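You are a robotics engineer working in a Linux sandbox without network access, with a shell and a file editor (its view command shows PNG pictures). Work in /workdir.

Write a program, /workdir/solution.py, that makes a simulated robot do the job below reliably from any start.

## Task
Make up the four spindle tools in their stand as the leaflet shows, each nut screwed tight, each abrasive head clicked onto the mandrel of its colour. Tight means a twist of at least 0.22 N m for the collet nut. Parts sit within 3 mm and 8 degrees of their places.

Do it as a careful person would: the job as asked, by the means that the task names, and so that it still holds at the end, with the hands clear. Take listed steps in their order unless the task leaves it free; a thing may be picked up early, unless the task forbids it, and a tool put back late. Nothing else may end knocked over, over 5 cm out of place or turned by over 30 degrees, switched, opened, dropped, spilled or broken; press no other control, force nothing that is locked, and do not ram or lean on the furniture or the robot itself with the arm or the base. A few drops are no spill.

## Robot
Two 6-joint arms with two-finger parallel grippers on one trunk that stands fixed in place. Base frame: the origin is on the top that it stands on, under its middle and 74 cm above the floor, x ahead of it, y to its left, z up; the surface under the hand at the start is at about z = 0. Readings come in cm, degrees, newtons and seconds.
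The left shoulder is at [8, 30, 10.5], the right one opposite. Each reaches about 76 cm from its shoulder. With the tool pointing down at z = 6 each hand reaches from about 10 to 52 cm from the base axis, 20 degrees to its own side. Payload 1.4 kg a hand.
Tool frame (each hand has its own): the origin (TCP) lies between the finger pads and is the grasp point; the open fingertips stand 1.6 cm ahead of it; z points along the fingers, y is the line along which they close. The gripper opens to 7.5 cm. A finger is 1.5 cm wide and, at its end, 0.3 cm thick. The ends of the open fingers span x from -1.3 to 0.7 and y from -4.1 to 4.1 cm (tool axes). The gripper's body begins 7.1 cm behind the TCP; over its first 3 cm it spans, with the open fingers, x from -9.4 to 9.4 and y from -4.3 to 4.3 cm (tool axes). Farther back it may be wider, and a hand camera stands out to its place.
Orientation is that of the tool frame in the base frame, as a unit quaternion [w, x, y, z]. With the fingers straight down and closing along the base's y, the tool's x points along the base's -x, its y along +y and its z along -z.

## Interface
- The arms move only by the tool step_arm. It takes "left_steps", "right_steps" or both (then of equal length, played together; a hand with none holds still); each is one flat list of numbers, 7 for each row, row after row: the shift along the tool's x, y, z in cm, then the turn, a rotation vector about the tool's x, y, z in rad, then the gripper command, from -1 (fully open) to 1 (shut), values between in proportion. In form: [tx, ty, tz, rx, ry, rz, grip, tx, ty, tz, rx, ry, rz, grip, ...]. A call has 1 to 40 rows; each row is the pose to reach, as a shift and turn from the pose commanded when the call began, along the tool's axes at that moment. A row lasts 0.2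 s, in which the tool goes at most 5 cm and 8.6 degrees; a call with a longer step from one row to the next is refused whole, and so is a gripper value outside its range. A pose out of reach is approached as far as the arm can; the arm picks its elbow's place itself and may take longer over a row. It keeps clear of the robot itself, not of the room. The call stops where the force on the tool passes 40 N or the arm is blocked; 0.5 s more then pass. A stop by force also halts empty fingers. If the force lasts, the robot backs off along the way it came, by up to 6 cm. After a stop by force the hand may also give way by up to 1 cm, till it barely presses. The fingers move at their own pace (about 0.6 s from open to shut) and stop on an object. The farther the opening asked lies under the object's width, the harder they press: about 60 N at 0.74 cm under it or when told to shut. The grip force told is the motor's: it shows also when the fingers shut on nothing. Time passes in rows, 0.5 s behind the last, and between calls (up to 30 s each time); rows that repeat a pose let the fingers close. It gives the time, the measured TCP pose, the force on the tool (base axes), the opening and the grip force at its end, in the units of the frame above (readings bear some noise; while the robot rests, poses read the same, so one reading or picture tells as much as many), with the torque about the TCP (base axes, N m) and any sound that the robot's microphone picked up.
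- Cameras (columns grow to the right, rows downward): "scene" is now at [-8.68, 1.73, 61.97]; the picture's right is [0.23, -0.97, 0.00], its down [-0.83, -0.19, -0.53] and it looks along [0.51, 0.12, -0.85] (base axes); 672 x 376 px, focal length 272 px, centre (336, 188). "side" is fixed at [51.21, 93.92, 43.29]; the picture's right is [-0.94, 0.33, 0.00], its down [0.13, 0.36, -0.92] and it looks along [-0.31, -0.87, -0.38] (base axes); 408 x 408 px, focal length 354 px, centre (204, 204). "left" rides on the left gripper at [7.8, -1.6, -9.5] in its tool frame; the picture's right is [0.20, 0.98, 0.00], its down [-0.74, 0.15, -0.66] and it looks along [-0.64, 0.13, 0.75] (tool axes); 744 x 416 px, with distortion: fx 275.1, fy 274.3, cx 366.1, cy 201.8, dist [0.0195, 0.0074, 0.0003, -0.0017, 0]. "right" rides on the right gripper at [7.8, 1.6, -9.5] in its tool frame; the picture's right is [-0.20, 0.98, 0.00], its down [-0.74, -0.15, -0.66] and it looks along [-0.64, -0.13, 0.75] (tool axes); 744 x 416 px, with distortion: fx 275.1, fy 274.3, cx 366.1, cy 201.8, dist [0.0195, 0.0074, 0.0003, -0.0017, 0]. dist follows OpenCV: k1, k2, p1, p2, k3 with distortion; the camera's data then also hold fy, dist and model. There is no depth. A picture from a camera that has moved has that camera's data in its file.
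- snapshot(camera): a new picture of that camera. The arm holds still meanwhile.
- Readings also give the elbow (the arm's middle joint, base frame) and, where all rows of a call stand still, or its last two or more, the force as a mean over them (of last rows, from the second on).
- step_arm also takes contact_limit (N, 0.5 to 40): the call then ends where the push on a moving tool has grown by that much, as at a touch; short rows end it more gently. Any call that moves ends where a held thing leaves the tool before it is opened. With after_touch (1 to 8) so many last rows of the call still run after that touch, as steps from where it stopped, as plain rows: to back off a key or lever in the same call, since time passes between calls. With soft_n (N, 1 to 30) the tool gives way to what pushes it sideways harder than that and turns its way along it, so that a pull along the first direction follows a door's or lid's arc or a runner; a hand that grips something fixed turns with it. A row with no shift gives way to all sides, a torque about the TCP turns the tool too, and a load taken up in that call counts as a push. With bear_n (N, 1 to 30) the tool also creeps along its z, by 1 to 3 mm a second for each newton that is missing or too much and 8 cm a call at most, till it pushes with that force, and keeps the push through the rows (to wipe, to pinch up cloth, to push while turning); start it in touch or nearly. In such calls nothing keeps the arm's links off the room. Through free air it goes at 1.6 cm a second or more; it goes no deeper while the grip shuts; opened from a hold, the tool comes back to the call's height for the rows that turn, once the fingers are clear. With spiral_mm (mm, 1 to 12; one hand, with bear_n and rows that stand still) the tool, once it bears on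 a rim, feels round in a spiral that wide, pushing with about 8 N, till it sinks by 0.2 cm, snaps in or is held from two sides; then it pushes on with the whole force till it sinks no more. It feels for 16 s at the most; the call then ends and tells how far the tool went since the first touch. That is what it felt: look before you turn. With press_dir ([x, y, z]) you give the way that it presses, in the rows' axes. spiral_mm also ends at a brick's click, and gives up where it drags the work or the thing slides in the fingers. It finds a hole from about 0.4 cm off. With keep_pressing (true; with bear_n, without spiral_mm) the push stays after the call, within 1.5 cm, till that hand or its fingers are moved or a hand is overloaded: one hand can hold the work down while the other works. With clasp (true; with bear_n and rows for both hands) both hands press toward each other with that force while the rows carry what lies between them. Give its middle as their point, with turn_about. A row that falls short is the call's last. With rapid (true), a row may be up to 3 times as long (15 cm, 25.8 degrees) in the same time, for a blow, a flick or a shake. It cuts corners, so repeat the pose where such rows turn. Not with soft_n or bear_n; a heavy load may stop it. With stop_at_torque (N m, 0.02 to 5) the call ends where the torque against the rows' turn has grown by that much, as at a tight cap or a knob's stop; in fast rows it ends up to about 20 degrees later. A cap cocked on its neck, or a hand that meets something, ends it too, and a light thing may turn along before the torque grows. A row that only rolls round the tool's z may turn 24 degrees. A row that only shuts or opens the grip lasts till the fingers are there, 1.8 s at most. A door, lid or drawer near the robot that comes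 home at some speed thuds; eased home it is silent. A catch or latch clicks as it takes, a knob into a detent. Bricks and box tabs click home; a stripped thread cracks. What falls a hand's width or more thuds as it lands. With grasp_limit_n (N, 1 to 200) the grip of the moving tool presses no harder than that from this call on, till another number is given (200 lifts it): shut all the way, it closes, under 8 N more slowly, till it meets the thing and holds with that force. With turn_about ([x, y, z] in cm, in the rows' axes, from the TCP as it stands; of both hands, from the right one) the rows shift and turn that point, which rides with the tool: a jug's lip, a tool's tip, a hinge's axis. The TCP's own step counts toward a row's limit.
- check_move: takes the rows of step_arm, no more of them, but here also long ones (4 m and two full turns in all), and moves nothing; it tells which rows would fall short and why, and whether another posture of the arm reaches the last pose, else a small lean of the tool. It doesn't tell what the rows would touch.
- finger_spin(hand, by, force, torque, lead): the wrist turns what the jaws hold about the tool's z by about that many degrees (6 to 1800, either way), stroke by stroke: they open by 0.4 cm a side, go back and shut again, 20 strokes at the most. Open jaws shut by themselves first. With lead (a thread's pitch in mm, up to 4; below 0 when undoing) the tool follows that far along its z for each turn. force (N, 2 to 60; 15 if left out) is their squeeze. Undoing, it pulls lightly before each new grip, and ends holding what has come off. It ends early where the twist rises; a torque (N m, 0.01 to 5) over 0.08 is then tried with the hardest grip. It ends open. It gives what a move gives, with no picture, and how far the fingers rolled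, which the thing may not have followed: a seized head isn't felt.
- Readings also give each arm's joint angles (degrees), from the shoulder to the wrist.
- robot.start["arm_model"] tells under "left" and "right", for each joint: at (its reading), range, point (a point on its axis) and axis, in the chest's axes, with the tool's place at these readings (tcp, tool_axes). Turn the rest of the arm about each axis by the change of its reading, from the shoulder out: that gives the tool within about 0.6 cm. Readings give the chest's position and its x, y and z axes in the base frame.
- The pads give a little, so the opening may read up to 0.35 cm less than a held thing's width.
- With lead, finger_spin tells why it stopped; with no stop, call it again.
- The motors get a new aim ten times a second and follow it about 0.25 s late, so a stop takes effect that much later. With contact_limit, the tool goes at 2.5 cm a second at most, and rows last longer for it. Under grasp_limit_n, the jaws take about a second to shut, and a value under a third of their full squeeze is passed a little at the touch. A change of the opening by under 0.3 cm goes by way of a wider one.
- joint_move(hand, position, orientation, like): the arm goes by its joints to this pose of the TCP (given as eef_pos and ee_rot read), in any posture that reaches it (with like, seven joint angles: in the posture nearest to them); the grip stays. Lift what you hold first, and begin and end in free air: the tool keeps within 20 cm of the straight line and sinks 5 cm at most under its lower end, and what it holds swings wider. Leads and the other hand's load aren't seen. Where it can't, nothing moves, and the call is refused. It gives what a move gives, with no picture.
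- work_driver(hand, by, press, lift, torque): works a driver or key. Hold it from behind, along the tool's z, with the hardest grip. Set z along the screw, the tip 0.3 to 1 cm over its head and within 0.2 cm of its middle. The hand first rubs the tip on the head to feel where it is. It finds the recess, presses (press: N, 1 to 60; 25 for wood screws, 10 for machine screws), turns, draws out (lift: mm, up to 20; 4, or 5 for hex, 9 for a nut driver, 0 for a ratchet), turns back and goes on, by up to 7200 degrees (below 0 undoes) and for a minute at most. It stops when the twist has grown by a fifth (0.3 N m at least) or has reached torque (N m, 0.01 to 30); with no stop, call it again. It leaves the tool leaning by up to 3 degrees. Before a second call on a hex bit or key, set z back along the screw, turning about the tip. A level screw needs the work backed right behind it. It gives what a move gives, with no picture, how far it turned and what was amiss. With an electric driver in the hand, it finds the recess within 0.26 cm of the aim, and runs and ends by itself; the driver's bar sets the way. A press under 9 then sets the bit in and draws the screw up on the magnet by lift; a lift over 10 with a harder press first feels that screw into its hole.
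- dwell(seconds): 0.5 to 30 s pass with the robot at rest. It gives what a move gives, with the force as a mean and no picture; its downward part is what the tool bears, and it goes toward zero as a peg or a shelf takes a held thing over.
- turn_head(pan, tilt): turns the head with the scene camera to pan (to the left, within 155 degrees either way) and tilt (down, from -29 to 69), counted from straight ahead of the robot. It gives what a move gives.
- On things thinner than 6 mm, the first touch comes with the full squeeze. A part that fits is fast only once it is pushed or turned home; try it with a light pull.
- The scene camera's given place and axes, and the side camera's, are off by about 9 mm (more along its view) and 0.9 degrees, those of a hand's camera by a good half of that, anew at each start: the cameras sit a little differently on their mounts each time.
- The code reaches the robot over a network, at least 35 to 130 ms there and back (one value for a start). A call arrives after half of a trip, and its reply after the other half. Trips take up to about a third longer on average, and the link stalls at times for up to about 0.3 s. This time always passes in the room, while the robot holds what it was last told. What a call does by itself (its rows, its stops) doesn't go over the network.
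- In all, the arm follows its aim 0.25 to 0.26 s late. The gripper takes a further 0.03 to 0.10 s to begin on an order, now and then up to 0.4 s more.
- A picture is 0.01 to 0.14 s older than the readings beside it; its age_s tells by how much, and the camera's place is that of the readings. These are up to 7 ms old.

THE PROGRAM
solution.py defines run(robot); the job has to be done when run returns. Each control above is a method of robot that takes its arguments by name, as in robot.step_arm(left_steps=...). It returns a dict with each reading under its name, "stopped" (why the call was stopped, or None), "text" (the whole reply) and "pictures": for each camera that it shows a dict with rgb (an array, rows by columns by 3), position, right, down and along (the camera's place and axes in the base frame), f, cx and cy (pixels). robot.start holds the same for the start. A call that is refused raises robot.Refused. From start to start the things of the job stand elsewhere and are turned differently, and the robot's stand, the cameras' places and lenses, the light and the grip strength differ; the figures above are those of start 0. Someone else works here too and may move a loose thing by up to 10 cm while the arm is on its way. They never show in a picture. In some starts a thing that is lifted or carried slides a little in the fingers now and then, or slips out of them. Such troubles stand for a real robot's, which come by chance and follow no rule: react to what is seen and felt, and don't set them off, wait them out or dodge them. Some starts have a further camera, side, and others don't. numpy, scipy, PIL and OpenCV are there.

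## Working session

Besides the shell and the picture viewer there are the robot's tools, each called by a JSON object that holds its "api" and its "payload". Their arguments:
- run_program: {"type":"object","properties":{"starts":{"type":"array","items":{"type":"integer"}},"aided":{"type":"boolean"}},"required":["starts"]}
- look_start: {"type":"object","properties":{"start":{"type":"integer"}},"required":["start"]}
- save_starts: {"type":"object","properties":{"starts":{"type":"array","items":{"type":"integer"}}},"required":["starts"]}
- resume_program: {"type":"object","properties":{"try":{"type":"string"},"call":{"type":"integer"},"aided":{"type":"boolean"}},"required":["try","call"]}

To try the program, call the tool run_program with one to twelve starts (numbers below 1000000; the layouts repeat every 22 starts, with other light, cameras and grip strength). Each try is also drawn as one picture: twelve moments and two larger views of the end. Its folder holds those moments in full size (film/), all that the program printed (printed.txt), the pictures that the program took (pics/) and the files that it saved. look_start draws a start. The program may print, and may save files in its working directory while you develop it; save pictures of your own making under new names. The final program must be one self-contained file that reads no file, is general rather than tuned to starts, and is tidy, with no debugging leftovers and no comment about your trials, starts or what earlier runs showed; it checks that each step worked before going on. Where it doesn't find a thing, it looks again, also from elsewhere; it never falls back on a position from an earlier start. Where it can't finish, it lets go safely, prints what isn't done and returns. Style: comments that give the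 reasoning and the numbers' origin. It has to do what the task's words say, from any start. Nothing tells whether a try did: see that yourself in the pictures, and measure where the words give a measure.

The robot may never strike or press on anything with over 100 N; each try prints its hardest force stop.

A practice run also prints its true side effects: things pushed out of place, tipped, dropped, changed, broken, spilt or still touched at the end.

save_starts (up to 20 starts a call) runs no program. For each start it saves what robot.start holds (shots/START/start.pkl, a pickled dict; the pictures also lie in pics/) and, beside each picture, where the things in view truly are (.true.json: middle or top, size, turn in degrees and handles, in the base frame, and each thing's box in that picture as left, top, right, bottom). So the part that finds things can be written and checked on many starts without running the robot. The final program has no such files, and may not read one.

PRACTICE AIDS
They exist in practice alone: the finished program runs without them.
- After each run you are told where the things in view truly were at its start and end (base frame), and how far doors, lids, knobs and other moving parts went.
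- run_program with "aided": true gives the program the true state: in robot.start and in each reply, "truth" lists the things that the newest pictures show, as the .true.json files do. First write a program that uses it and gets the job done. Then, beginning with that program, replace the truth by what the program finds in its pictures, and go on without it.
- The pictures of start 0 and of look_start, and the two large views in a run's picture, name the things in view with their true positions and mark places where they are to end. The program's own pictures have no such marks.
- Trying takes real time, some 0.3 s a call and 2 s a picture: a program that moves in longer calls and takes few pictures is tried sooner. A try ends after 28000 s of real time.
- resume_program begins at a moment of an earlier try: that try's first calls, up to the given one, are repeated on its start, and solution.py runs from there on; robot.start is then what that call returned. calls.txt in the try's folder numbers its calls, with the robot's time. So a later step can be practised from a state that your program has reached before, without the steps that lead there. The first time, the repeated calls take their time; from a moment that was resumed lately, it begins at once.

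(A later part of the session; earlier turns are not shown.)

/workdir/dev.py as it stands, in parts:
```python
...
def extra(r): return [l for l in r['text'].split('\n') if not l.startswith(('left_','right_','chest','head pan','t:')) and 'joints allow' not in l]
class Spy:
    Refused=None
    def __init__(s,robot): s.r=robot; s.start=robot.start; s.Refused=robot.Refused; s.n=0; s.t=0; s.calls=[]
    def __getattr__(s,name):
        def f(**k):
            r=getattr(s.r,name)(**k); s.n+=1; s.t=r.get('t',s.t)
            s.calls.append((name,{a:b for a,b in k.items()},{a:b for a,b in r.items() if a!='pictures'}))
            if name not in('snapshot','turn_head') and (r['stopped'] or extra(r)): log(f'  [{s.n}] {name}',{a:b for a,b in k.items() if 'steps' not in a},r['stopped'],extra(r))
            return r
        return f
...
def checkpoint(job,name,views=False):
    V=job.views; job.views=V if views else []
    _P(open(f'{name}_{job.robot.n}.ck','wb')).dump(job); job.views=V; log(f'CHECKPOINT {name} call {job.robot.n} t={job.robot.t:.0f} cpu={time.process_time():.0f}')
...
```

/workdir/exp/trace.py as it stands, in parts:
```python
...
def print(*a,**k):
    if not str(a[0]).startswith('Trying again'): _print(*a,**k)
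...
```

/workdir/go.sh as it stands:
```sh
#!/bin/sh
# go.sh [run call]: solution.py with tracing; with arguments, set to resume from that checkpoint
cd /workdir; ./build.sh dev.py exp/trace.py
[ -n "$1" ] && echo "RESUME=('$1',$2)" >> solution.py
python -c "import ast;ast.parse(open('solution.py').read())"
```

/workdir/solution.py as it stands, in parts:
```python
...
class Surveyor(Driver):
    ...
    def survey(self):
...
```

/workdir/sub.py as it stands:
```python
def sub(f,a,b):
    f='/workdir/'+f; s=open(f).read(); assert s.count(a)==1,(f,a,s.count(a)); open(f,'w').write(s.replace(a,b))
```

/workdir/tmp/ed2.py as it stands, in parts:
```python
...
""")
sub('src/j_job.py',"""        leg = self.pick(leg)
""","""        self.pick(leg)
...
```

```bash
cd /workdir; cat src/j_*.py; cat exp/trace.py
```

```text
# ---------------------------------------------------------------------------------------------
# The job. The leaflet's steps are: all chucks into the stand, all collets into the chucks, each
# shank to the label of its tool, all nuts screwed on, and each head on to its mandrel.
# ---------------------------------------------------------------------------------------------

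CHUCK, COLLET, SHANK, NUT, HEAD = range(5)
# How high above the chuck's tip the lower end of each part comes to rest, as measured.
SEATS = {COLLET: 7.43, SHANK: 6.25, NUT: 9.25}
# Let go this near to its seat, a part is caught and slides home; a chuck's flats must be down.
CAUGHT = {CHUCK: .35, COLLET: 1., SHANK: 1.5, NUT: .6}
MANDREL_SHOULDER = 7.2
NUT_SNUG, NUT_PITCH = 8.82, .15
# The twist to reach, in N m: the 0.22 asked for, up to 0.2 of friction in the reading, and some.
NUT_TORQUE = .55
MOST_MOVES = 24


class Station:
    """One hole of the stand: the kinds of part that belong there, and the parts that are in."""

    def __init__(self, stand, y, colour):
        self.stand, self.y, self.parts, self.tight = stand, y, [], False
        self.kinds = ['chuck', 'collet', SHANKS[colour], 'nut'] + ([HEADS[colour]] if colour in HEADS else [])

    def seat(self, level):
        if level == CHUCK:
            return self.stand.pose @ shift((0, self.y, STAND_TOP - FLANGE_LOW))
        if level == HEAD:
            return shift(place(self.parts[SHANK].pose @ shift(UP * MANDREL_SHOULDER)))
        return shift(place(self.parts[CHUCK].pose @ shift(UP * SEATS[level])))

    def mouth(self, level):
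        """The point where a part first meets what it goes into or on to."""
        if level == CHUCK:
            return place(self.stand.pose @ shift((0, self.y, STAND_TOP)))
        below = self.parts[min(level - 1, SHANK)]
        return place(below.pose @ shift(UP * below.shape.height))


class Job(Handler):
    def __init__(self, robot):
        super().__init__(robot)
        self.stations = []

    def press(self, arm, force, spiral=None):
        """Pushes the load straight down, feeling round for the hole if a spiral (mm) is given."""
        options = {'spiral_mm': spiral} if spiral else {}
        self.rows(arm, [arm.joints] * (3 if spiral else 10), bear_n=force,
                  press_dir=(-arm.tool()[Z, :3]).tolist(), **options)

    def insert(self, arm, station, leg):
        """Lowers the load into its seat. Returns whether it got there."""
        level, body = len(station.parts), arm.load

        def pose_at(point):
            return shift(point - place(leg.pose)) @ leg.pose

        def short():
            return place(self.world.pose_of(body))[Z] - place(station.seat(level))[Z]

        for _ in range(3):
            self.settle(arm, self.aim(arm, pose_at(station.mouth(level) + UP * .7)))
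            self.check_load(arm)
            if norm((place(self.world.pose_of(body)) - station.mouth(level))[:2]) < .12:
                break
        # The fingertips would meet the chuck, so the collet falls its last few millimetres.
        spare = .3 if level == COLLET else 0
        self.heard = ''
        self.slide(arm, self.aim(arm, pose_at(place(station.seat(level)) + UP * (spare - .15))), .5, contact_limit=TOUCH)
        if level == HEAD:
            # The catch takes at about 12 N, once the pin is 0.4 cm in.
            for _ in range(2):
                if 'snap' not in self.heard:
                    self.press(arm, 20, 3 if short() > .75 else None)
            return 'snap' in self.heard
        for _ in range(2):
            if short() > spare + .15:
                self.press(arm, 8, 3 if short() > 1 else None)
        if level == CHUCK and .3 < short() < 1:
            # The flange rides on the rails; turning it to and fro lets its flats drop between them.
            for angle in (8, -16, 24, -32):
                if short() > .3:
                    self.slide(arm, self.aim(arm, nudged(self.world.pose_of(body), (0, 0, -.3, 0, 0, angle * DEG))), rest=2)
        return short() < CAUGHT[level]

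    def seated(self, arm, station, body):
        """Whether a picture shows the part in its place. The task allows 3 mm and 8 degrees."""
        level = len(station.parts)
        seat = station.seat(level)
        body.pose = laid_on(body.pose, seat)
        share = self.examine(arm, body, spread(.12, .25, 1.5, 3))
        if share is None and self.view_station(arm, station):
            share = self.examine(arm, body, spread(.12, .25, 1.5, 3))
        if share is not None and share < SURE:
            self.tumbled.add(body.kind)
            self.lose(body)
            return False
        off = place(body.pose) - place(station.seat(level))
        return norm(off[:2]) < .3 and (-.7 if level == NUT else -.3) < off[Z] < .25 and tilt_of(body.pose) < 6 * DEG

    def view_station(self, arm, station):
        points = station.mouth(CHUCK) + np.array([(x, y, z) for x, y, z in zip(*grid((-3, 3), (-3, 3), (0, 6, 12)))])
        way, _ = self.planner.viewpoint(arm, points, np.ones(len(points)), 20)
        if way:
            self.follow(arm, way)
        return bool(way)

    def mount(self, station, leg):
        """Carries a part one leg of its way, and seats it if that leg ends at the station."""
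        self.pick(leg)
        arm, body = leg.arm, leg.body
        self.bring(leg)
        if not leg.last:
            return self.set_down(arm, leg.pose)
        for _ in range(3):
            if self.insert(arm, station, leg):
                break
            self.withdraw(arm, station.mouth(len(station.parts))[Z] + 1 - place(self.world.pose_of(body))[Z])
        else:
            raise Trouble(f'the {body.kind} would not go in')
        self.let_go(arm)
        if not self.seated(arm, station, body):
            raise Trouble(f'the {body.kind} is not in its place')
        station.parts.append(body)
        self.fast.append(body)

    def plan_strokes(self, nut):
        """The arm, and the longest run of its poses round the nut, clockwise. Straight down is
        out of the wrist's range here, so the hand leans and goes round on a cone."""
        leans, rise, best = np.arange(10, 45, 6) * DEG, self.rise_for(nut, nut.pose), (0, None, None)
        for arm, lean in itertools.product(self.arms, leans):
            grasps = grasp_of('nut', lean, -SPINS)
            cost = self.planner.strain(arm, nut, shift(place(nut.pose)), grasps, rise)
            for first, count in itertools.product(range(len(SPINS)), range(4, 14)):
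                run = (first + np.arange(count)) % len(SPINS)
                best = max(best, (count - 2 * cost[run].max() - 2 * lean, arm, grasps[run]), key=lambda b: b[0])
        if not best[1]:
            raise Trouble('there is no room to turn the nut')
        return best[1:]

    def screw(self, station):
        """Turns the nut down, stroke by stroke, and tightens it."""
        nut, chuck = station.parts[NUT], station.parts[CHUCK]
        arm, grasps = self.plan_strokes(nut)
        rise, wide = self.rise_for(nut, nut.pose), GRIPS['nut'].width + 2 * FINGER_GAP

        def stroke(height):
            return arm.joints_for(shift(place(chuck.pose @ shift(UP * height))) @ grasps)

        def torque():
            return self.reply[arm.name + '_torque'][Z]

        height = place(nut.pose)[Z] - place(chuck.pose)[Z]
        self.park(self.world.other(arm))
        self.opening[arm] = wide
        self.travel(arm, stroke(height + rise)[0])
        self.look(arm.name)
        try:
            self.slide(arm, arm.tool(stroke(height)[0]), .8)
            # Three turns run the nut down; one more may pass before the thread catches.
            for _ in range(int(6 * len(SPINS) / (len(grasps) - 1))):
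                self.settle(arm, arm.tool(stroke(height)[0]))
                if abs(self.grip(arm, 0) - GRIPS['nut'].width) > .5:
                    raise Trouble('the fingers did not shut on the nut')
                height = max(height - NUT_PITCH * (len(grasps) - 1) / len(SPINS), NUT_SNUG)
                joints = stroke(height - .05)
                fine = np.array([np.interp(np.arange(0, len(joints) - 1, .3), range(len(joints)), q) for q in joints.T]).T
                stopped = self.rows(arm, fine[2::2], stop_at_torque=.2)
                at = norm(fine - arm.joints).argmin()
                for step in fine[at + 1:at + 13] if stopped else ():
                    if torque() < NUT_TORQUE:
                        self.rows(arm, [step] * 3)
                station.tight = bool(stopped) and torque() >= NUT_TORQUE
                self.grip(arm, wide)
                if station.tight:
                    break
                self.rows(arm, joints[norm(joints - arm.joints).argmin()::-1])
        finally:
            self.grip(arm, wide)
            self.withdraw(arm, rise)
        nut.pose = chuck.pose @ shift(UP * NUT_SNUG)
        self.examine(arm, nut, spread(.05, .3, 1, 0))
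        # A twist that rises while the nut is still high means that it is cocked, not tight.
        station.tight &= place(nut.pose)[Z] - place(chuck.pose)[Z] < NUT_SNUG + .2
        if not station.tight:
            raise Trouble('the nut did not tighten')

    def next_leg(self, stations):
        """The next station and leg. Parts and stations are paired from left to right."""
        level, pairs = len(stations[0].parts), []
        for kind in dict.fromkeys(station.kinds[level] for station in stations):
            parts = sorted((b for b in self.all(kind) if b not in self.fast), key=lambda b: -b.middle()[Y])
            pairs += zip([station for station in stations if station.kinds[level] == kind], parts)
        # What one part blocks is free once that part is gone, so the easy ones go first.
        for relay, limit in ((False, 4), (True, np.inf)):
            for station, body in pairs:
                leg = self.plan_leg(body, station.seat(level), relay)
                if leg.cost < limit:
                    return station, leg
        raise Trouble(f'no {stations[0].kinds[level]} was found within reach')

    def unload(self, arm):
        """Puts the load down on the table, however it sits in the fingers."""
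        body = arm.load
        for spot in sorted(self.free_spots(body), key=lambda spot: norm(spot - place(arm.tool()))):
            poses = turn(Z, SPINS) @ shift(-body.middle(self.world.pose_of(body))) @ self.world.pose_of(body)
            poses = np.concatenate([poses, [laid_on(pose, shift(place(pose))) for pose in poses]])
            poses = shift(spot - UP * carry(poses, body.shape.points)[..., Z].min(1)[:, None]) @ poses
            grasp = inverse(body.pose)[None]
            costs = [self.planner.strain(arm, body, pose, grasp, 4)[0] + 5 * tilt_of(pose) for pose in poses]
            if np.isfinite(min(costs)):
                pose = poses[np.argmin(costs)]
                self.travel(arm, arm.joints_for(shift(UP * 4) @ pose @ grasp[0]))
                self.tumbled.add(body.kind)
                return self.set_down(arm, pose)
        raise Trouble(f'there is no place to put the {body.kind} down')

    def recover(self):
        """After any trouble: empty hands, and every part found again."""
        for arm in self.arms:
            if arm.load and arm.width < .3:
                self.lose(arm.load)
            if arm.load:
                self.unload(arm)
        self.restock()

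    def advance(self, level):
        """Does the next thing that this step of the leaflet asks for. Returns False if none is left."""
        slack = [s for s in self.stations if level == NUT and len(s.parts) > NUT and not s.tight]
        waiting = [s for s in self.stations if len(s.parts) == level < len(s.kinds) and (s.tight or level < HEAD)]
        if slack:
            self.screw(slack[0])
        elif waiting:
            station, leg = self.next_leg(waiting)
            try:
                self.mount(station, leg)
            except Trouble:
                self.failed.append(leg)
                raise
        return bool(slack or waiting)

    def assemble(self):
        """Goes through the leaflet's steps. A step takes four to twelve moves if all goes well."""
        for level in (CHUCK, COLLET, SHANK, NUT, HEAD):
            upset = False
            for _ in range(MOST_MOVES):
                try:
                    if upset or self.lost:
                        upset = False
                        self.recover()
                    if not self.advance(level):
                        break
                except Trouble as trouble:
                    print(f'Trying again: {trouble}.')
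                    upset = True
            if upset:
                self.recover()

    def work(self):
        try:
            self.survey()
            self.stations = [Station(self.stand, y, colour) for y, colour in zip(STATIONS, LABEL_COLOURS)]
        except Trouble as trouble:
            print(f'Not done: no part is in the stand, because {trouble}.')
        self.finish()

    def finish(self):
        try:
            self.assemble()
        except Trouble as trouble:
            print(f'Giving up: {trouble}.')
        for arm in self.arms:
            self.retire(arm)
        for station in self.stations:
            tool, left = station.kinds[-1 if len(station.kinds) > HEAD else SHANK], station.kinds[len(station.parts):]
            if left:
                print(f'Not done: the {tool} tool still lacks its {", ".join(left)}.')
            if len(station.parts) > NUT and not station.tight:
                print(f'Not done: the nut of the {tool} tool is not tight.')

    def retire(self, arm):
        """Leaves the hand empty and clear of the work. A load is lowered till it rests on something."""
        try:
            if arm.load:
                drop = carry(self.world.pose_of(arm.load), arm.load.shape.points)[:, Z].min()
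                self.slide(arm, shift(-UP * drop) @ arm.tool(), .4, contact_limit=TOUCH)
                self.let_go(arm)
            self.park(arm)
        except Trouble as trouble:
            print(f'The {arm.name} arm is not parked: {trouble}.')


def run(robot):
    Job(robot).work()
# ---- tracing of the job (practice only)
import resource
TROUBLES=[]
def _wrap(cls,name,after=None,before=None):
    f=getattr(cls,name)
    def g(s,*a,**k):
        if before: before(s,*a,**k)
        t=time.process_time(); r=f(s,*a,**k)
        if after: after(s,r,time.process_time()-t,*a,**k)
        return r
    setattr(cls,name,g)
def L(s,*a): log(f'[{s.robot.n} t{s.robot.t:.0f}]',*a)
def FT(s,arm): r=s.reply; n=arm.name; return f"w{arm.width} F{r[n+'_contact_force']} T{r[n+'_torque']}"
def _init(s,*a):
    Exception.__init__(s,*a); f=sys._getframe(1); j=f.f_locals.get('self'); n=getattr(getattr(j,'robot',None),'n',0)
    TROUBLES.append(f'{n}:{a[0][:60]}'); log(f'TROUBLE [{n}]',*a)
Trouble.__init__=_init
Trouble.__reduce__=lambda s:(str,(s.args[0],))
def stock(s): log('STOCK',' | '.join(f'{b.kind} {pstr(b.pose)}' for b in s.world.bodies),'MISSING',s.missing())
_wrap(Job,'survey',lambda s,r,t:(stock(s),L(s,f'survey cpu {t:.0f}')))
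_wrap(Job,'find_fixtures',before=lambda s:checkpoint(s,'survey',True))
_wrap(Job,'restock',before=lambda s:s.missing() and L(s,'RESTOCK',s.missing(),[pstr(b.pose) for b in s.lost]))
_wrap(Job,'take_stock',lambda s,r,t,*a:L(s,'stock taken; missing',s.missing()))
_wrap(Job,'lose',before=lambda s,b:(L(s,'LOSE',b.kind,pstr(s.world.pose_of(b))),TROUBLES.append(f'{s.robot.n}:lose {b.kind}')))
_wrap(Job,'plan_leg',lambda s,r,t,b,*a,**k:L(s,f"leg {b.kind} {pstr(b.pose)} {r.arm.name} lean{180-tilt_of(r.grasp)/DEG:.0f} cost {r.cost:.1f}",'' if r.last else 'RELAY '+pstr(r.pose),f'cpu{t:.1f}'))
_wrap(Job,'examine',lambda s,r,t,arm,b,sig,poses=():(L(s,f"see {b.kind}{' H' if b.holder else ''} {pstr(b.pose)} share {r if r is None else round(r,2)}",'-> '+pstr(s.world.pose_of(b)) if b.holder else '','tries',np.array(TRIES[:10])),TRIES.clear()))
TRIES=[]
_wrap(Job,'try_pose',lambda s,r,t,*a:TRIES.append(r[0]))
_wrap(Job,'take',lambda s,r,t,arm,b:L(s,'took',pstr(b.pose),FT(s,arm)))
_wrap(Job,'press',lambda s,r,t,arm,*a:L(s,'pressed',a,pstr(s.world.pose_of(arm.load)),FT(s,arm)),lambda s,arm,*a:L(s,'press from',pstr(s.world.pose_of(arm.load)),FT(s,arm)))
_wrap(Job,'insert',lambda s,r,t,arm,st,leg:L(s,'INSERT',leg.body.kind,r,pstr(s.world.pose_of(leg.body)),'seat',pstr(st.seat(len(st.parts))),FT(s,arm)))
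_wrap(Job,'seated',lambda s,r,t,arm,st,b:L(s,'SEATED',b.kind,r,place(b.pose)-place(st.seat(len(st.parts))),f'tilt {tilt_of(b.pose)/DEG:.1f}'))
_wrap(Job,'plan_strokes',lambda s,r,t,n:L(s,'strokes',r[0].name,len(r[1]),f'lean{180-tilt_of(r[1][0])/DEG:.0f} cpu{t:.1f}'))
_wrap(Job,'screw',lambda s,r,t,st:L(s,'TIGHT',place(st.parts[NUT].pose)-place(st.parts[CHUCK].pose)),lambda s,st:checkpoint(s,'screw'))
_wrap(Job,'next_leg',before=lambda s,st:checkpoint(s,'leg'))
def _rows(s,r,t,arm,q,**o):
    if 'stop_at_torque' in o or (len(q)==3 and not o and not arm.load and arm.width<4.4 and s.opening[arm]==0): L(s,'  twist',bool(r),pstr(arm.tool()),FT(s,arm))
_wrap(Job,'rows',_rows)
_print=print
def print(*a,**k):
    if not str(a[0]).startswith('Trying again'): _print(*a,**k)
def run(robot):
    spy=Spy(robot); job=None
    try:
        if RESUME:
            f=glob.glob(f'/workdir/runs/{RESUME[0]}/*_{RESUME[1]}.ck')[0]; job=restore(f,spy); spy.n=RESUME[1]; job.finish()
        elif SURVEY: job=Job(spy); job.survey(); print('missing',job.missing(),[b.kind for b in job.world.bodies if b.kind not in NEEDED])
        else: job=Job(spy); job.work()
    except Exception: print(traceback.format_exc()[-700:]); log(traceback.format_exc())
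    pickle.dump(spy.calls,open('calls.pkl','wb'))
    if job and getattr(job,'stations',0): stock(job); print('parts',[len(s.parts) for s in job.stations],'tight',sum(s.tight for s in job.stations))
    print(f'calls {spy.n} cpu={time.process_time():.0f} rss={resource.getrusage(0).ru_maxrss//1000}',len(TROUBLES),'troubles',TROUBLES[:5])
import glob
RESUME=SURVEY=None
```

```bash
cd /workdir; export OMP_NUM_THREADS=1; cat sub.py; python - <<'E'
from sub import sub
sub('dev.py',"            r=getattr(s.r,name)(**k); s.n+=1;","            if s.t>CAP or time.time()-s.t0>3*CAP: raise Overtime()\n            r=getattr(s.r,name)(**k); s.n+=1;")
sub('dev.py',"class Spy:\n","CAP=2700\nclass Overtime(BaseException): pass\nclass Spy:\n")
sub('dev.py',"s.n=0; s.t=0; s.calls=[]","s.n=0; s.t=0; s.t0=time.time(); s.calls=[]")
sub('exp/trace.py',"    except Exception: print(traceback.format_exc()[-700:])","    except Overtime: print('OVERTIME')\n    except Exception: print(traceback.format_exc()[-700:])")
sub('exp/trace.py',"job.survey(); print('missing'","job.survey(); checkpoint(job,'surveyed'); print('missing'")
sub('src/j_job.py',"MANDREL_SHOULDER = 7.2","MANDREL_SHOULDER = 7.1")
E
cp -r src tmp/src_ctx6; ./go.sh; cat replay.py; time python replay.py 023_start2 60; echo "SURVEY=1" >> solution.py; free -m
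```

```text
def sub(f,a,b):
    f='/workdir/'+f; s=open(f).read(); assert s.count(a)==1,(f,a,s.count(a)); open(f,'w').write(s.replace(a,b))
"""replay.py RUN LASTCALL [checkpoint call]: runs solution.py against a recorded try (smoke test); log in tmp/replay/"""
import sys,os,pickle,glob,json,cv2,runpy,shutil
run,last=sys.argv[1],int(sys.argv[2]); D=f'/workdir/runs/{run}'
calls=pickle.load(open(f'{D}/calls.pkl','rb'))
files=sorted([f for f in glob.glob(f'{D}/pics/*.png') if not os.path.basename(f).startswith('000_')],key=lambda f:int(os.path.basename(f).split('_')[0]))
pics=dict(zip([n for n,c in enumerate(calls) if c[0]=='snapshot'],files))
class Done(BaseException): pass
class R:
    Refused=RuntimeError
    start=pickle.load(open(f"/workdir/shots/{int(run.split('start')[1])%22}/start.pkl",'rb'))
    n=int(sys.argv[3]) if len(sys.argv)>3 else 0
    reply=start
    def step_arm(s,**k):
        if s.n>=last: raise Done
        if calls[s.n][0]!='snapshot': s.reply=calls[s.n][2]; s.n+=1
        return s.reply
    turn_head=dwell=step_arm
    def snapshot(s,camera):
        while calls[s.n][0]!='snapshot' or calls[s.n][1]['camera']!=camera:
            if calls[s.n][0]!='snapshot': s.reply=calls[s.n][2]
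            s.n+=1
            if s.n>=last: raise Done
        f=sys._getframe(1)
        while not hasattr(f.f_locals.get('self'),'planner'): f=f.f_back
        f.f_locals['self'].read(s.reply)
        p=json.load(open(pics[s.n][:-4]+'.json')); p['rgb']=cv2.imread(pics[s.n])[...,::-1].copy(); s.n+=1
        return {'pictures':{camera:p},'text':'','stopped':None}
shutil.rmtree('/workdir/tmp/replay',ignore_errors=True); os.makedirs('/workdir/tmp/replay'); os.chdir('/workdir/tmp/replay')
G=runpy.run_path('/workdir/solution.py')
if len(sys.argv)>3: G['run'].__globals__['RESUME']=(run,R.n)
try: G['run'](R())
except Done: print('replayed')
replayed
               total        used        free      shared  buff/cache   available
Mem:            3984         343        3539          13         344        3640
Swap:              0           0           0
real	0m7.196s
user	0m6.385s
sys	0m0.292s
```

{"api": "run_program", "payload": {"starts": [6,7,9,11,12,13,14]}}

```text
start 6: the program ran to its end; ended at 153 s after 66 calls; force stops 0; side effects: none; picture: runs/026_start6/film.png
truly, at the start (base frame, cm): collet chuck middle [24.8, 17.9, 4.8], turned 79.0 degrees; spring collet middle [39.3, 43.8, 1.7], turned -127.0 degrees; router bit middle [32.5, -29.3, 4.9], turned -90.0 degrees; collet chuck middle [49.5, 23.5, 4.8], turned -158.0 degrees; spring collet middle [48.7, 34.1, 1.7], turned -151.0 degrees; red mandrel middle [32.5, -20.3, 4.6], turned -90.0 degrees; collet chuck middle [41.7, 17.8, 4.8], turned 25.0 degrees; spring collet middle [26.7, 8.6, 1.7], turned 175.0 degrees; blue mandrel middle [32.5, -33.8, 4.6], turned -90.0 degrees; collet chuck middle [12.2, 12.2, 4.8], turned 150.0 degrees; spring collet middle [45.9, 41.8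, 1.7], turned -64.0 degrees; yellow mandrel middle [32.5, -24.8, 4.6], turned -90.0 degrees; collet nut middle [17.6, -12.7, 1.2], turned -30.0 degrees; collet nut middle [26.3, 0.9, 1.2], turned -58.0 degrees; flap wheel middle [45.3, -6.9, 1.9], turned -8.0 degrees; collet nut middle [23.5, -24.8, 1.2], turned 34.0 degrees
truly, at the end (base frame, cm): collet chuck middle [24.8, 17.9, 4.8], turned 79.0 degrees; spring collet middle [39.3, 43.8, 1.7], turned -127.0 degrees; router bit middle [32.5, -29.3, 4.9], turned -90.0 degrees; collet chuck middle [49.5, 23.5, 4.8], turned -158.0 degrees; spring collet middle [48.7, 34.1, 1.7], turned -151.0 degrees; red mandrel middle [32.5, -20.3, 4.6], turned -90.0 degrees; collet chuck middle [41.7, 17.8, 4.8], turned 25.0 degrees; spring collet middle [26.7, 8.6, 1.7], turned 175.0 degrees; blue mandrel middle [32.5, -33.8, 4.6], turned -90.0 degrees; collet chuck middle [12.2, 12.2, 4.8], turned 150.0 degrees; spring collet middle [45.9, 41.8, 1.7], turned -64.0 degrees; yellow mandrel middle [32.5, -24.8, 4.6], turned -90.0 degrees; collet nut middle [17.6, -12.7, 1.2], turned -30.0 degrees; collet nut middle [26.3, 0.9, 1.2], turned -58.0 degrees; flap wheel middle [45.3, -6.9, 1.9], turned -8.0 degrees; collet nut middle [23.5, -24.8, 1.2], turned 34.0 degrees
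missing {} ['stand', 'block', 'short strip', 'long strip', 'rack', 'leaflet']
calls 66 cpu=53 rss=279 0 troubles []

start 7: the program ran to its end; ended at 155 s after 67 calls; force stops 0; side effects: none; picture: runs/026_start7/film.png
truly, at the start (base frame, cm): collet chuck middle [38.5, 24.2, 2.2], turned -171.0 degrees; spring collet middle [58.5, -2.6, 1.7], turned 83.0 degrees; router bit middle [32.5, -49.3, 4.9], turned -90.0 degrees; collet chuck middle [43.2, -4.5, 4.8], turned 19.0 degrees; spring collet middle [39.0, 34.2, 1.1], turned -148.0 degrees; red mandrel middle [32.5, -40.3, 4.6], turned -90.0 degrees; collet chuck middle [6.2, 13.1, 4.8], turned 40.0 degrees; spring collet middle [13.1, 10.7, 1.7], turned -88.0 degrees; blue mandrel middle [32.5, -53.8, 4.6], turned -90.0 degrees; collet chuck middle [25.2, -2.2, 4.8], turned 27.0 degrees; spring collet middle [50.3, 10.2, 1.7], turned 145.0 degrees; yellow mandrel middle [32.5, -44.8, 4.6], turned -90.0 degrees; collet nut middle [15.5, -7.7, 1.2], turned -134.0 degrees; collet nut middle [55.3, -55.4, 1.2], turned -172.0 degrees; flap wheel middle [14.7, -38.3, 1.9], turned -130.0 degrees; collet nut middle [45.9, -23.9, 1.2], turned -70.0 degrees
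truly, at the end (base frame, cm): collet chuck middle [38.5, 24.2, 2.2], turned -171.0 degrees; spring collet middle [58.5, -2.6, 1.7], turned 83.0 degrees; router bit middle [32.5, -49.3, 4.9], turned -90.0 degrees; collet chuck middle [43.2, -4.5, 4.8], turned 19.0 degrees; spring collet middle [39.0, 34.2, 1.1], turned -148.0 degrees; red mandrel middle [32.5, -40.3, 4.6], turned -90.0 degrees; collet chuck middle [6.2, 13.1, 4.8], turned 40.0 degrees; spring collet middle [13.1, 10.7, 1.7], turned -88.0 degrees; blue mandrel middle [32.5, -53.8, 4.6], turned -90.0 degrees; collet chuck middle [25.2, -2.2, 4.8], turned 27.0 degrees; spring collet middle [50.3, 10.2, 1.7], turned 145.0 degrees; yellow mandrel middle [32.5, -44.8, 4.6], turned -90.0 degrees; collet nut middle [15.5, -7.7, 1.2], turned -134.0 degrees; collet nut middle [55.3, -55.4, 1.2], turned -172.0 degrees; flap wheel middle [14.7, -38.3, 1.9], turned -130.0 degrees; collet nut middle [45.9, -23.9, 1.2], turned -70.0 degrees
missing {} ['stand', 'block', 'long strip', 'short strip', 'rack', 'leaflet']
calls 67 cpu=46 rss=280 0 troubles []

start 9: the program ran to its end; ended at 143 s after 66 calls; force stops 0; side effects: none; picture: runs/026_start9/film.png
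truly, at the start (base frame, cm): collet chuck middle [20.6, 14.1, 4.8], turned 157.0 degrees; spring collet middle [41.9, 24.4, 1.7], turned 46.0 degrees; router bit middle [27.5, -19.3, 4.9], turned -90.0 degrees; collet chuck middle [36.0, 63.6, 2.2], turned -51.0 degrees; spring collet middle [10.0, 52.6, 1.7], turned 107.0 degrees; red mandrel middle [27.5, -10.3, 4.6], turned -90.0 degrees; collet chuck middle [22.3, 47.3, 4.8], turned 145.0 degrees; spring collet middle [41.4, 41.9, 1.7], turned 103.0 degrees; blue mandrel middle [27.5, -23.8, 4.6], turned -90.0 degrees; collet chuck middle [22.0, 51.9, 1.9], turned 29.0 degrees; spring collet middle [35.9, 8.0, 1.7], turned 64.0 degrees; yellow mandrel middle [27.5, -14.8, 4.6], turned -90.0 degrees; collet nut middle [21.1, -30.3, 1.2], turned -77.0 degrees; collet nut middle [42.5, -12.3, 1.2], turned -46.0 degrees; flap wheel middle [16.8, -0.8, 1.9], turned 127.0 degrees; collet nut middle [36.7, 1.0, 1.2], turned 103.0 degrees
truly, at the end (base frame, cm): collet chuck middle [20.6, 14.1, 4.8], turned 157.0 degrees; spring collet middle [41.9, 24.4, 1.7], turned 46.0 degrees; router bit middle [27.5, -19.3, 4.9], turned -90.0 degrees; collet chuck middle [36.0, 63.6, 2.2], turned -51.0 degrees; spring collet middle [10.0, 52.6, 1.7], turned 107.0 degrees; red mandrel middle [27.5, -10.3, 4.6], turned -90.0 degrees; collet chuck middle [22.3, 47.3, 4.8], turned 145.0 degrees; spring collet middle [41.4, 41.9, 1.7], turned 103.0 degrees; blue mandrel middle [27.5, -23.8, 4.6], turned -90.0 degrees; collet chuck middle [22.0, 51.9, 1.9], turned 29.0 degrees; spring collet middle [35.9, 8.0, 1.7], turned 64.0 degrees; yellow mandrel middle [27.5, -14.8, 4.6], turned -90.0 degrees; collet nut middle [21.1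, -30.3, 1.2], turned -77.0 degrees; collet nut middle [42.5, -12.3, 1.2], turned -46.0 degrees; flap wheel middle [16.8, -0.8, 1.9], turned 127.0 degrees; collet nut middle [36.7, 1.0, 1.2], turned 103.0 degrees
missing {} ['stand', 'block', 'long strip', 'rack', 'short strip', 'leaflet']
calls 66 cpu=50 rss=279 0 troubles []

start 11: the program ran to its end; ended at 174 s after 68 calls; force stops 0; side effects: none; picture: runs/026_start11/film.png
truly, at the start (base frame, cm): collet chuck middle [11.2, 7.0, 4.8], turned -113.0 degrees; spring collet middle [39.5, -5.3, 1.7], turned 136.0 degrees; router bit middle [32.5, -39.3, 4.9], turned -90.0 degrees; collet chuck middle [13.3, 22.4, 4.8], turned -21.0 degrees; spring collet middle [18.1, -1.4, 1.7], turned -74.0 degrees; red mandrel middle [32.5, -30.3, 4.6], turned -90.0 degrees; collet chuck middle [48.9, 1.4, 4.8], turned 78.0 degrees; spring collet middle [27.2, 11.9, 1.7], turned 147.0 degrees; blue mandrel middle [32.5, -43.8, 4.6], turned -90.0 degrees; collet chuck middle [48.7, 14.8, 4.8], turned -105.0 degrees; spring collet middle [48.6, -4.8, 1.7], turned -59.0 degrees; yellow mandrel middle [32.5, -34.8, 4.6], turned -90.0 degrees; collet nut middle [40.7, -15.3, 1.2], turned -25.0 degrees; collet nut middle [20.0, -30.9, 1.2], turned 167.0 degrees; flap wheel middle [15.1, -19.4, 1.9], turned 105.0 degrees; collet nut middle [49.5, -26.1, 1.2], turned -119.0 degrees
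truly, at the end (base frame, cm): collet chuck middle [11.2, 7.0, 4.8], turned -113.0 degrees; spring collet middle [39.5, -5.3, 1.7], turned 136.0 degrees; router bit middle [32.5, -39.3, 4.9], turned -90.0 degrees; collet chuck middle [13.3, 22.4, 4.8], turned -21.0 degrees; spring collet middle [18.1, -1.4, 1.7], turned -74.0 degrees; red mandrel middle [32.5, -30.3, 4.6], turned -90.0 degrees; collet chuck middle [48.9, 1.4, 4.8], turned 78.0 degrees; spring collet middle [27.2, 11.9, 1.7], turned 147.0 degrees; blue mandrel middle [32.5, -43.8, 4.6], turned -90.0 degrees; collet chuck middle [48.7, 14.8, 4.8], turned -105.0 degrees; spring collet middle [48.6, -4.8, 1.7], turned -59.0 degrees; yellow mandrel middle [32.5, -34.8, 4.6], turned -90.0 degrees; collet nut middle [40.7, -15.3, 1.2], turned -25.0 degrees; collet nut middle [20.0, -30.9, 1.2], turned 167.0 degrees; flap wheel middle [15.1, -19.4, 1.9], turned 105.0 degrees; collet nut middle [49.5, -26.1, 1.2], turned -119.0 degrees
missing {} ['stand', 'block', 'short strip', 'long strip', 'rack', 'leaflet']
calls 68 cpu=52 rss=280 0 troubles []

start 12: the program ran to its end; ended at 154 s after 68 calls; force stops 0; side effects: none; picture: runs/026_start12/film.png
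truly, at the start (base frame, cm): collet chuck middle [35.8, 41.1, 5.0], turned 41.0 degrees; spring collet middle [28.0, 43.0, 1.1], turned 38.0 degrees; router bit middle [32.5, -9.3, 4.9], turned -90.0 degrees; collet chuck middle [8.3, 46.5, 4.8], turned -62.0 degrees; spring collet middle [12.1, 18.7, 1.7], turned -91.0 degrees; red mandrel middle [32.5, -0.3, 4.6], turned -90.0 degrees; collet chuck middle [36.2, 62.6, 4.8], turned -33.0 degrees; spring collet middle [52.3, 38.1, 1.7], turned -129.0 degrees; blue mandrel middle [32.5, -13.8, 4.6], turned -90.0 degrees; collet chuck middle [47.7, 13.2, 4.8], turned 55.0 degrees; spring collet middle [13.3, 55.8, 1.7], turned 100.0 degrees; yellow mandrel middle [32.5, -4.8, 4.6], turned -90.0 degrees; collet nut middle [40.3, 25.4, 1.2], turned 65.0 degrees; collet nut middle [22.3, 24.2, 1.2], turned 114.0 degrees; flap wheel middle [45.6, -12.1, 2.2], turned 92.0 degrees; collet nut middle [17.4, 12.5, 1.2], turned -23.0 degrees
truly, at the end (base frame, cm): collet chuck middle [35.8, 41.1, 5.0], turned 41.0 degrees; spring collet middle [28.0, 43.0, 1.1], turned 38.0 degrees; router bit middle [32.5, -9.3, 4.9], turned -90.0 degrees; collet chuck middle [8.3, 46.5, 4.8], turned -62.0 degrees; spring collet middle [12.1, 18.7, 1.7], turned -91.0 degrees; red mandrel middle [32.5, -0.3, 4.6], turned -90.0 degrees; collet chuck middle [36.2, 62.6, 4.8], turned -33.0 degrees; spring collet middle [52.3, 38.1, 1.7], turned -129.0 degrees; blue mandrel middle [32.5, -13.8, 4.6], turned -90.0 degrees; collet chuck middle [47.7, 13.2, 4.8], turned 55.0 degrees; spring collet middle [13.3, 55.8, 1.7], turned 100.0 degrees; yellow mandrel middle [32.5, -4.8, 4.6], turned -90.0 degrees; collet nut middle [40.3, 25.4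, 1.2], turned 65.0 degrees; collet nut middle [22.3, 24.2, 1.2], turned 114.0 degrees; flap wheel middle [45.6, -12.1, 2.2], turned 92.0 degrees; collet nut middle [17.4, 12.5, 1.2], turned -23.0 degrees
missing {} ['stand', 'block', 'short strip', 'long strip', 'rack', 'leaflet']
calls 68 cpu=49 rss=280 0 troubles []

start 13: the program ran to its end; ended at 136 s after 64 calls; force stops 0; side effects: none; picture: runs/026_start13/film.png
truly, at the start (base frame, cm): collet chuck middle [52.2, 50.0, 4.8], turned 127.0 degrees; spring collet middle [13.3, 55.9, 1.7], turned 159.0 degrees; router bit middle [32.5, -9.3, 4.9], turned -90.0 degrees; collet chuck middle [19.7, 37.1, 4.8], turned -22.0 degrees; spring collet middle [41.9, 61.3, 1.7], turned -115.0 degrees; red mandrel middle [32.5, -0.3, 4.6], turned -90.0 degrees; collet chuck middle [43.7, 30.5, 4.8], turned -160.0 degrees; spring collet middle [24.1, 18.8, 1.7], turned 145.0 degrees; blue mandrel middle [32.5, -13.8, 4.6], turned -90.0 degrees; collet chuck middle [32.8, 73.2, 4.8], turned 67.0 degrees; spring collet middle [39.7, 38.1, 1.7], turned 139.0 degrees; yellow mandrel middle [32.5, -4.8, 4.6], turned -90.0 degrees; collet nut middle [9.1, -0.9, 1.2], turned -104.0 degrees; collet nut middle [17.1, -6.3, 1.2], turned -172.0 degrees; flap wheel middle [48.5, 9.0, 1.9], turned 32.0 degrees; collet nut middle [23.4, -22.8, 1.2], turned 173.0 degrees
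truly, at the end (base frame, cm): collet chuck middle [52.2, 50.0, 4.8], turned 127.0 degrees; spring collet middle [13.3, 55.9, 1.7], turned 159.0 degrees; router bit middle [32.5, -9.3, 4.9], turned -90.0 degrees; collet chuck middle [19.7, 37.1, 4.8], turned -22.0 degrees; spring collet middle [41.9, 61.3, 1.7], turned -115.0 degrees; red mandrel middle [32.5, -0.3, 4.6], turned -90.0 degrees; collet chuck middle [43.7, 30.5, 4.8], turned -160.0 degrees; spring collet middle [24.1, 18.8, 1.7], turned 145.0 degrees; blue mandrel middle [32.5, -13.8, 4.6], turned -90.0 degrees; collet chuck middle [32.8, 73.2, 4.8], turned 67.0 degrees; spring collet middle [39.7, 38.1, 1.7], turned 139.0 degrees; yellow mandrel middle [32.5, -4.8, 4.6], turned -90.0 degrees; collet nut middle [9.1, -0.9, 1.2], turned -104.0 degrees; collet nut middle [17.1, -6.3, 1.2], turned -172.0 degrees; flap wheel middle [48.5, 9.0, 1.9], turned 32.0 degrees; collet nut middle [23.4, -22.8, 1.2], turned 173.0 degrees
missing {} ['stand', 'block', 'short strip', 'rack', 'long strip', 'leaflet']
calls 64 cpu=41 rss=275 0 troubles []

start 14: the program ran to its end; ended at 147 s after 68 calls; force stops 0; side effects: none; picture: runs/026_start14/film.png
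truly, at the start (base frame, cm): collet chuck middle [33.4, 2.8, 4.8], turned -93.0 degrees; spring collet middle [7.2, 7.9, 1.7], turned -167.0 degrees; router bit middle [27.5, -34.3, 4.9], turned -90.0 degrees; collet chuck middle [44.7, 4.1, 4.8], turned 124.0 degrees; spring collet middle [21.4, 37.6, 1.7], turned -66.0 degrees; red mandrel middle [27.5, -25.3, 4.6], turned -90.0 degrees; collet chuck middle [15.4, 40.8, 4.8], turned 81.0 degrees; spring collet middle [-1.4, 19.8, 1.7], turned 94.0 degrees; blue mandrel middle [27.5, -38.8, 4.6], turned -90.0 degrees; collet chuck middle [33.8, 37.4, 4.8], turned 88.0 degrees; spring collet middle [5.7, 13.0, 1.7], turned -46.0 degrees; yellow mandrel middle [27.5, -29.8, 4.6], turned -90.0 degrees; collet nut middle [14.0, -24.2, 1.2], turned 88.0 degrees; collet nut middle [43.3, -16.7, 1.2], turned 69.0 degrees; flap wheel middle [33.7, -24.7, 2.7], turned -25.0 degrees; collet nut middle [30.8, -50.1, 1.2], turned -72.0 degrees
truly, at the end (base frame, cm): collet chuck middle [33.4, 2.8, 4.8], turned -93.0 degrees; spring collet middle [7.2, 7.9, 1.7], turned -167.0 degrees; router bit middle [27.5, -34.3, 4.9], turned -90.0 degrees; collet chuck middle [44.7, 4.1, 4.8], turned 124.0 degrees; spring collet middle [21.4, 37.6, 1.7], turned -66.0 degrees; red mandrel middle [27.5, -25.3, 4.6], turned -90.0 degrees; collet chuck middle [15.4, 40.8, 4.8], turned 81.0 degrees; spring collet middle [-1.4, 19.8, 1.7], turned 94.0 degrees; blue mandrel middle [27.5, -38.8, 4.6], turned -90.0 degrees; collet chuck middle [33.8, 37.4, 4.8], turned 88.0 degrees; spring collet middle [5.7, 13.0, 1.7], turned -46.0 degrees; yellow mandrel middle [27.5, -29.8, 4.6], turned -90.0 degrees; collet nut middle [14.0, -24.2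, 1.2], turned 88.0 degrees; collet nut middle [43.3, -16.7, 1.2], turned 69.0 degrees; flap wheel middle [33.7, -24.7, 2.7], turned -25.0 degrees; collet nut middle [30.8, -50.1, 1.2], turned -72.0 degrees
missing {} ['stand', 'block', 'short strip', 'long strip', 'rack', 'leaflet']
calls 68 cpu=50 rss=279 0 troubles []
```

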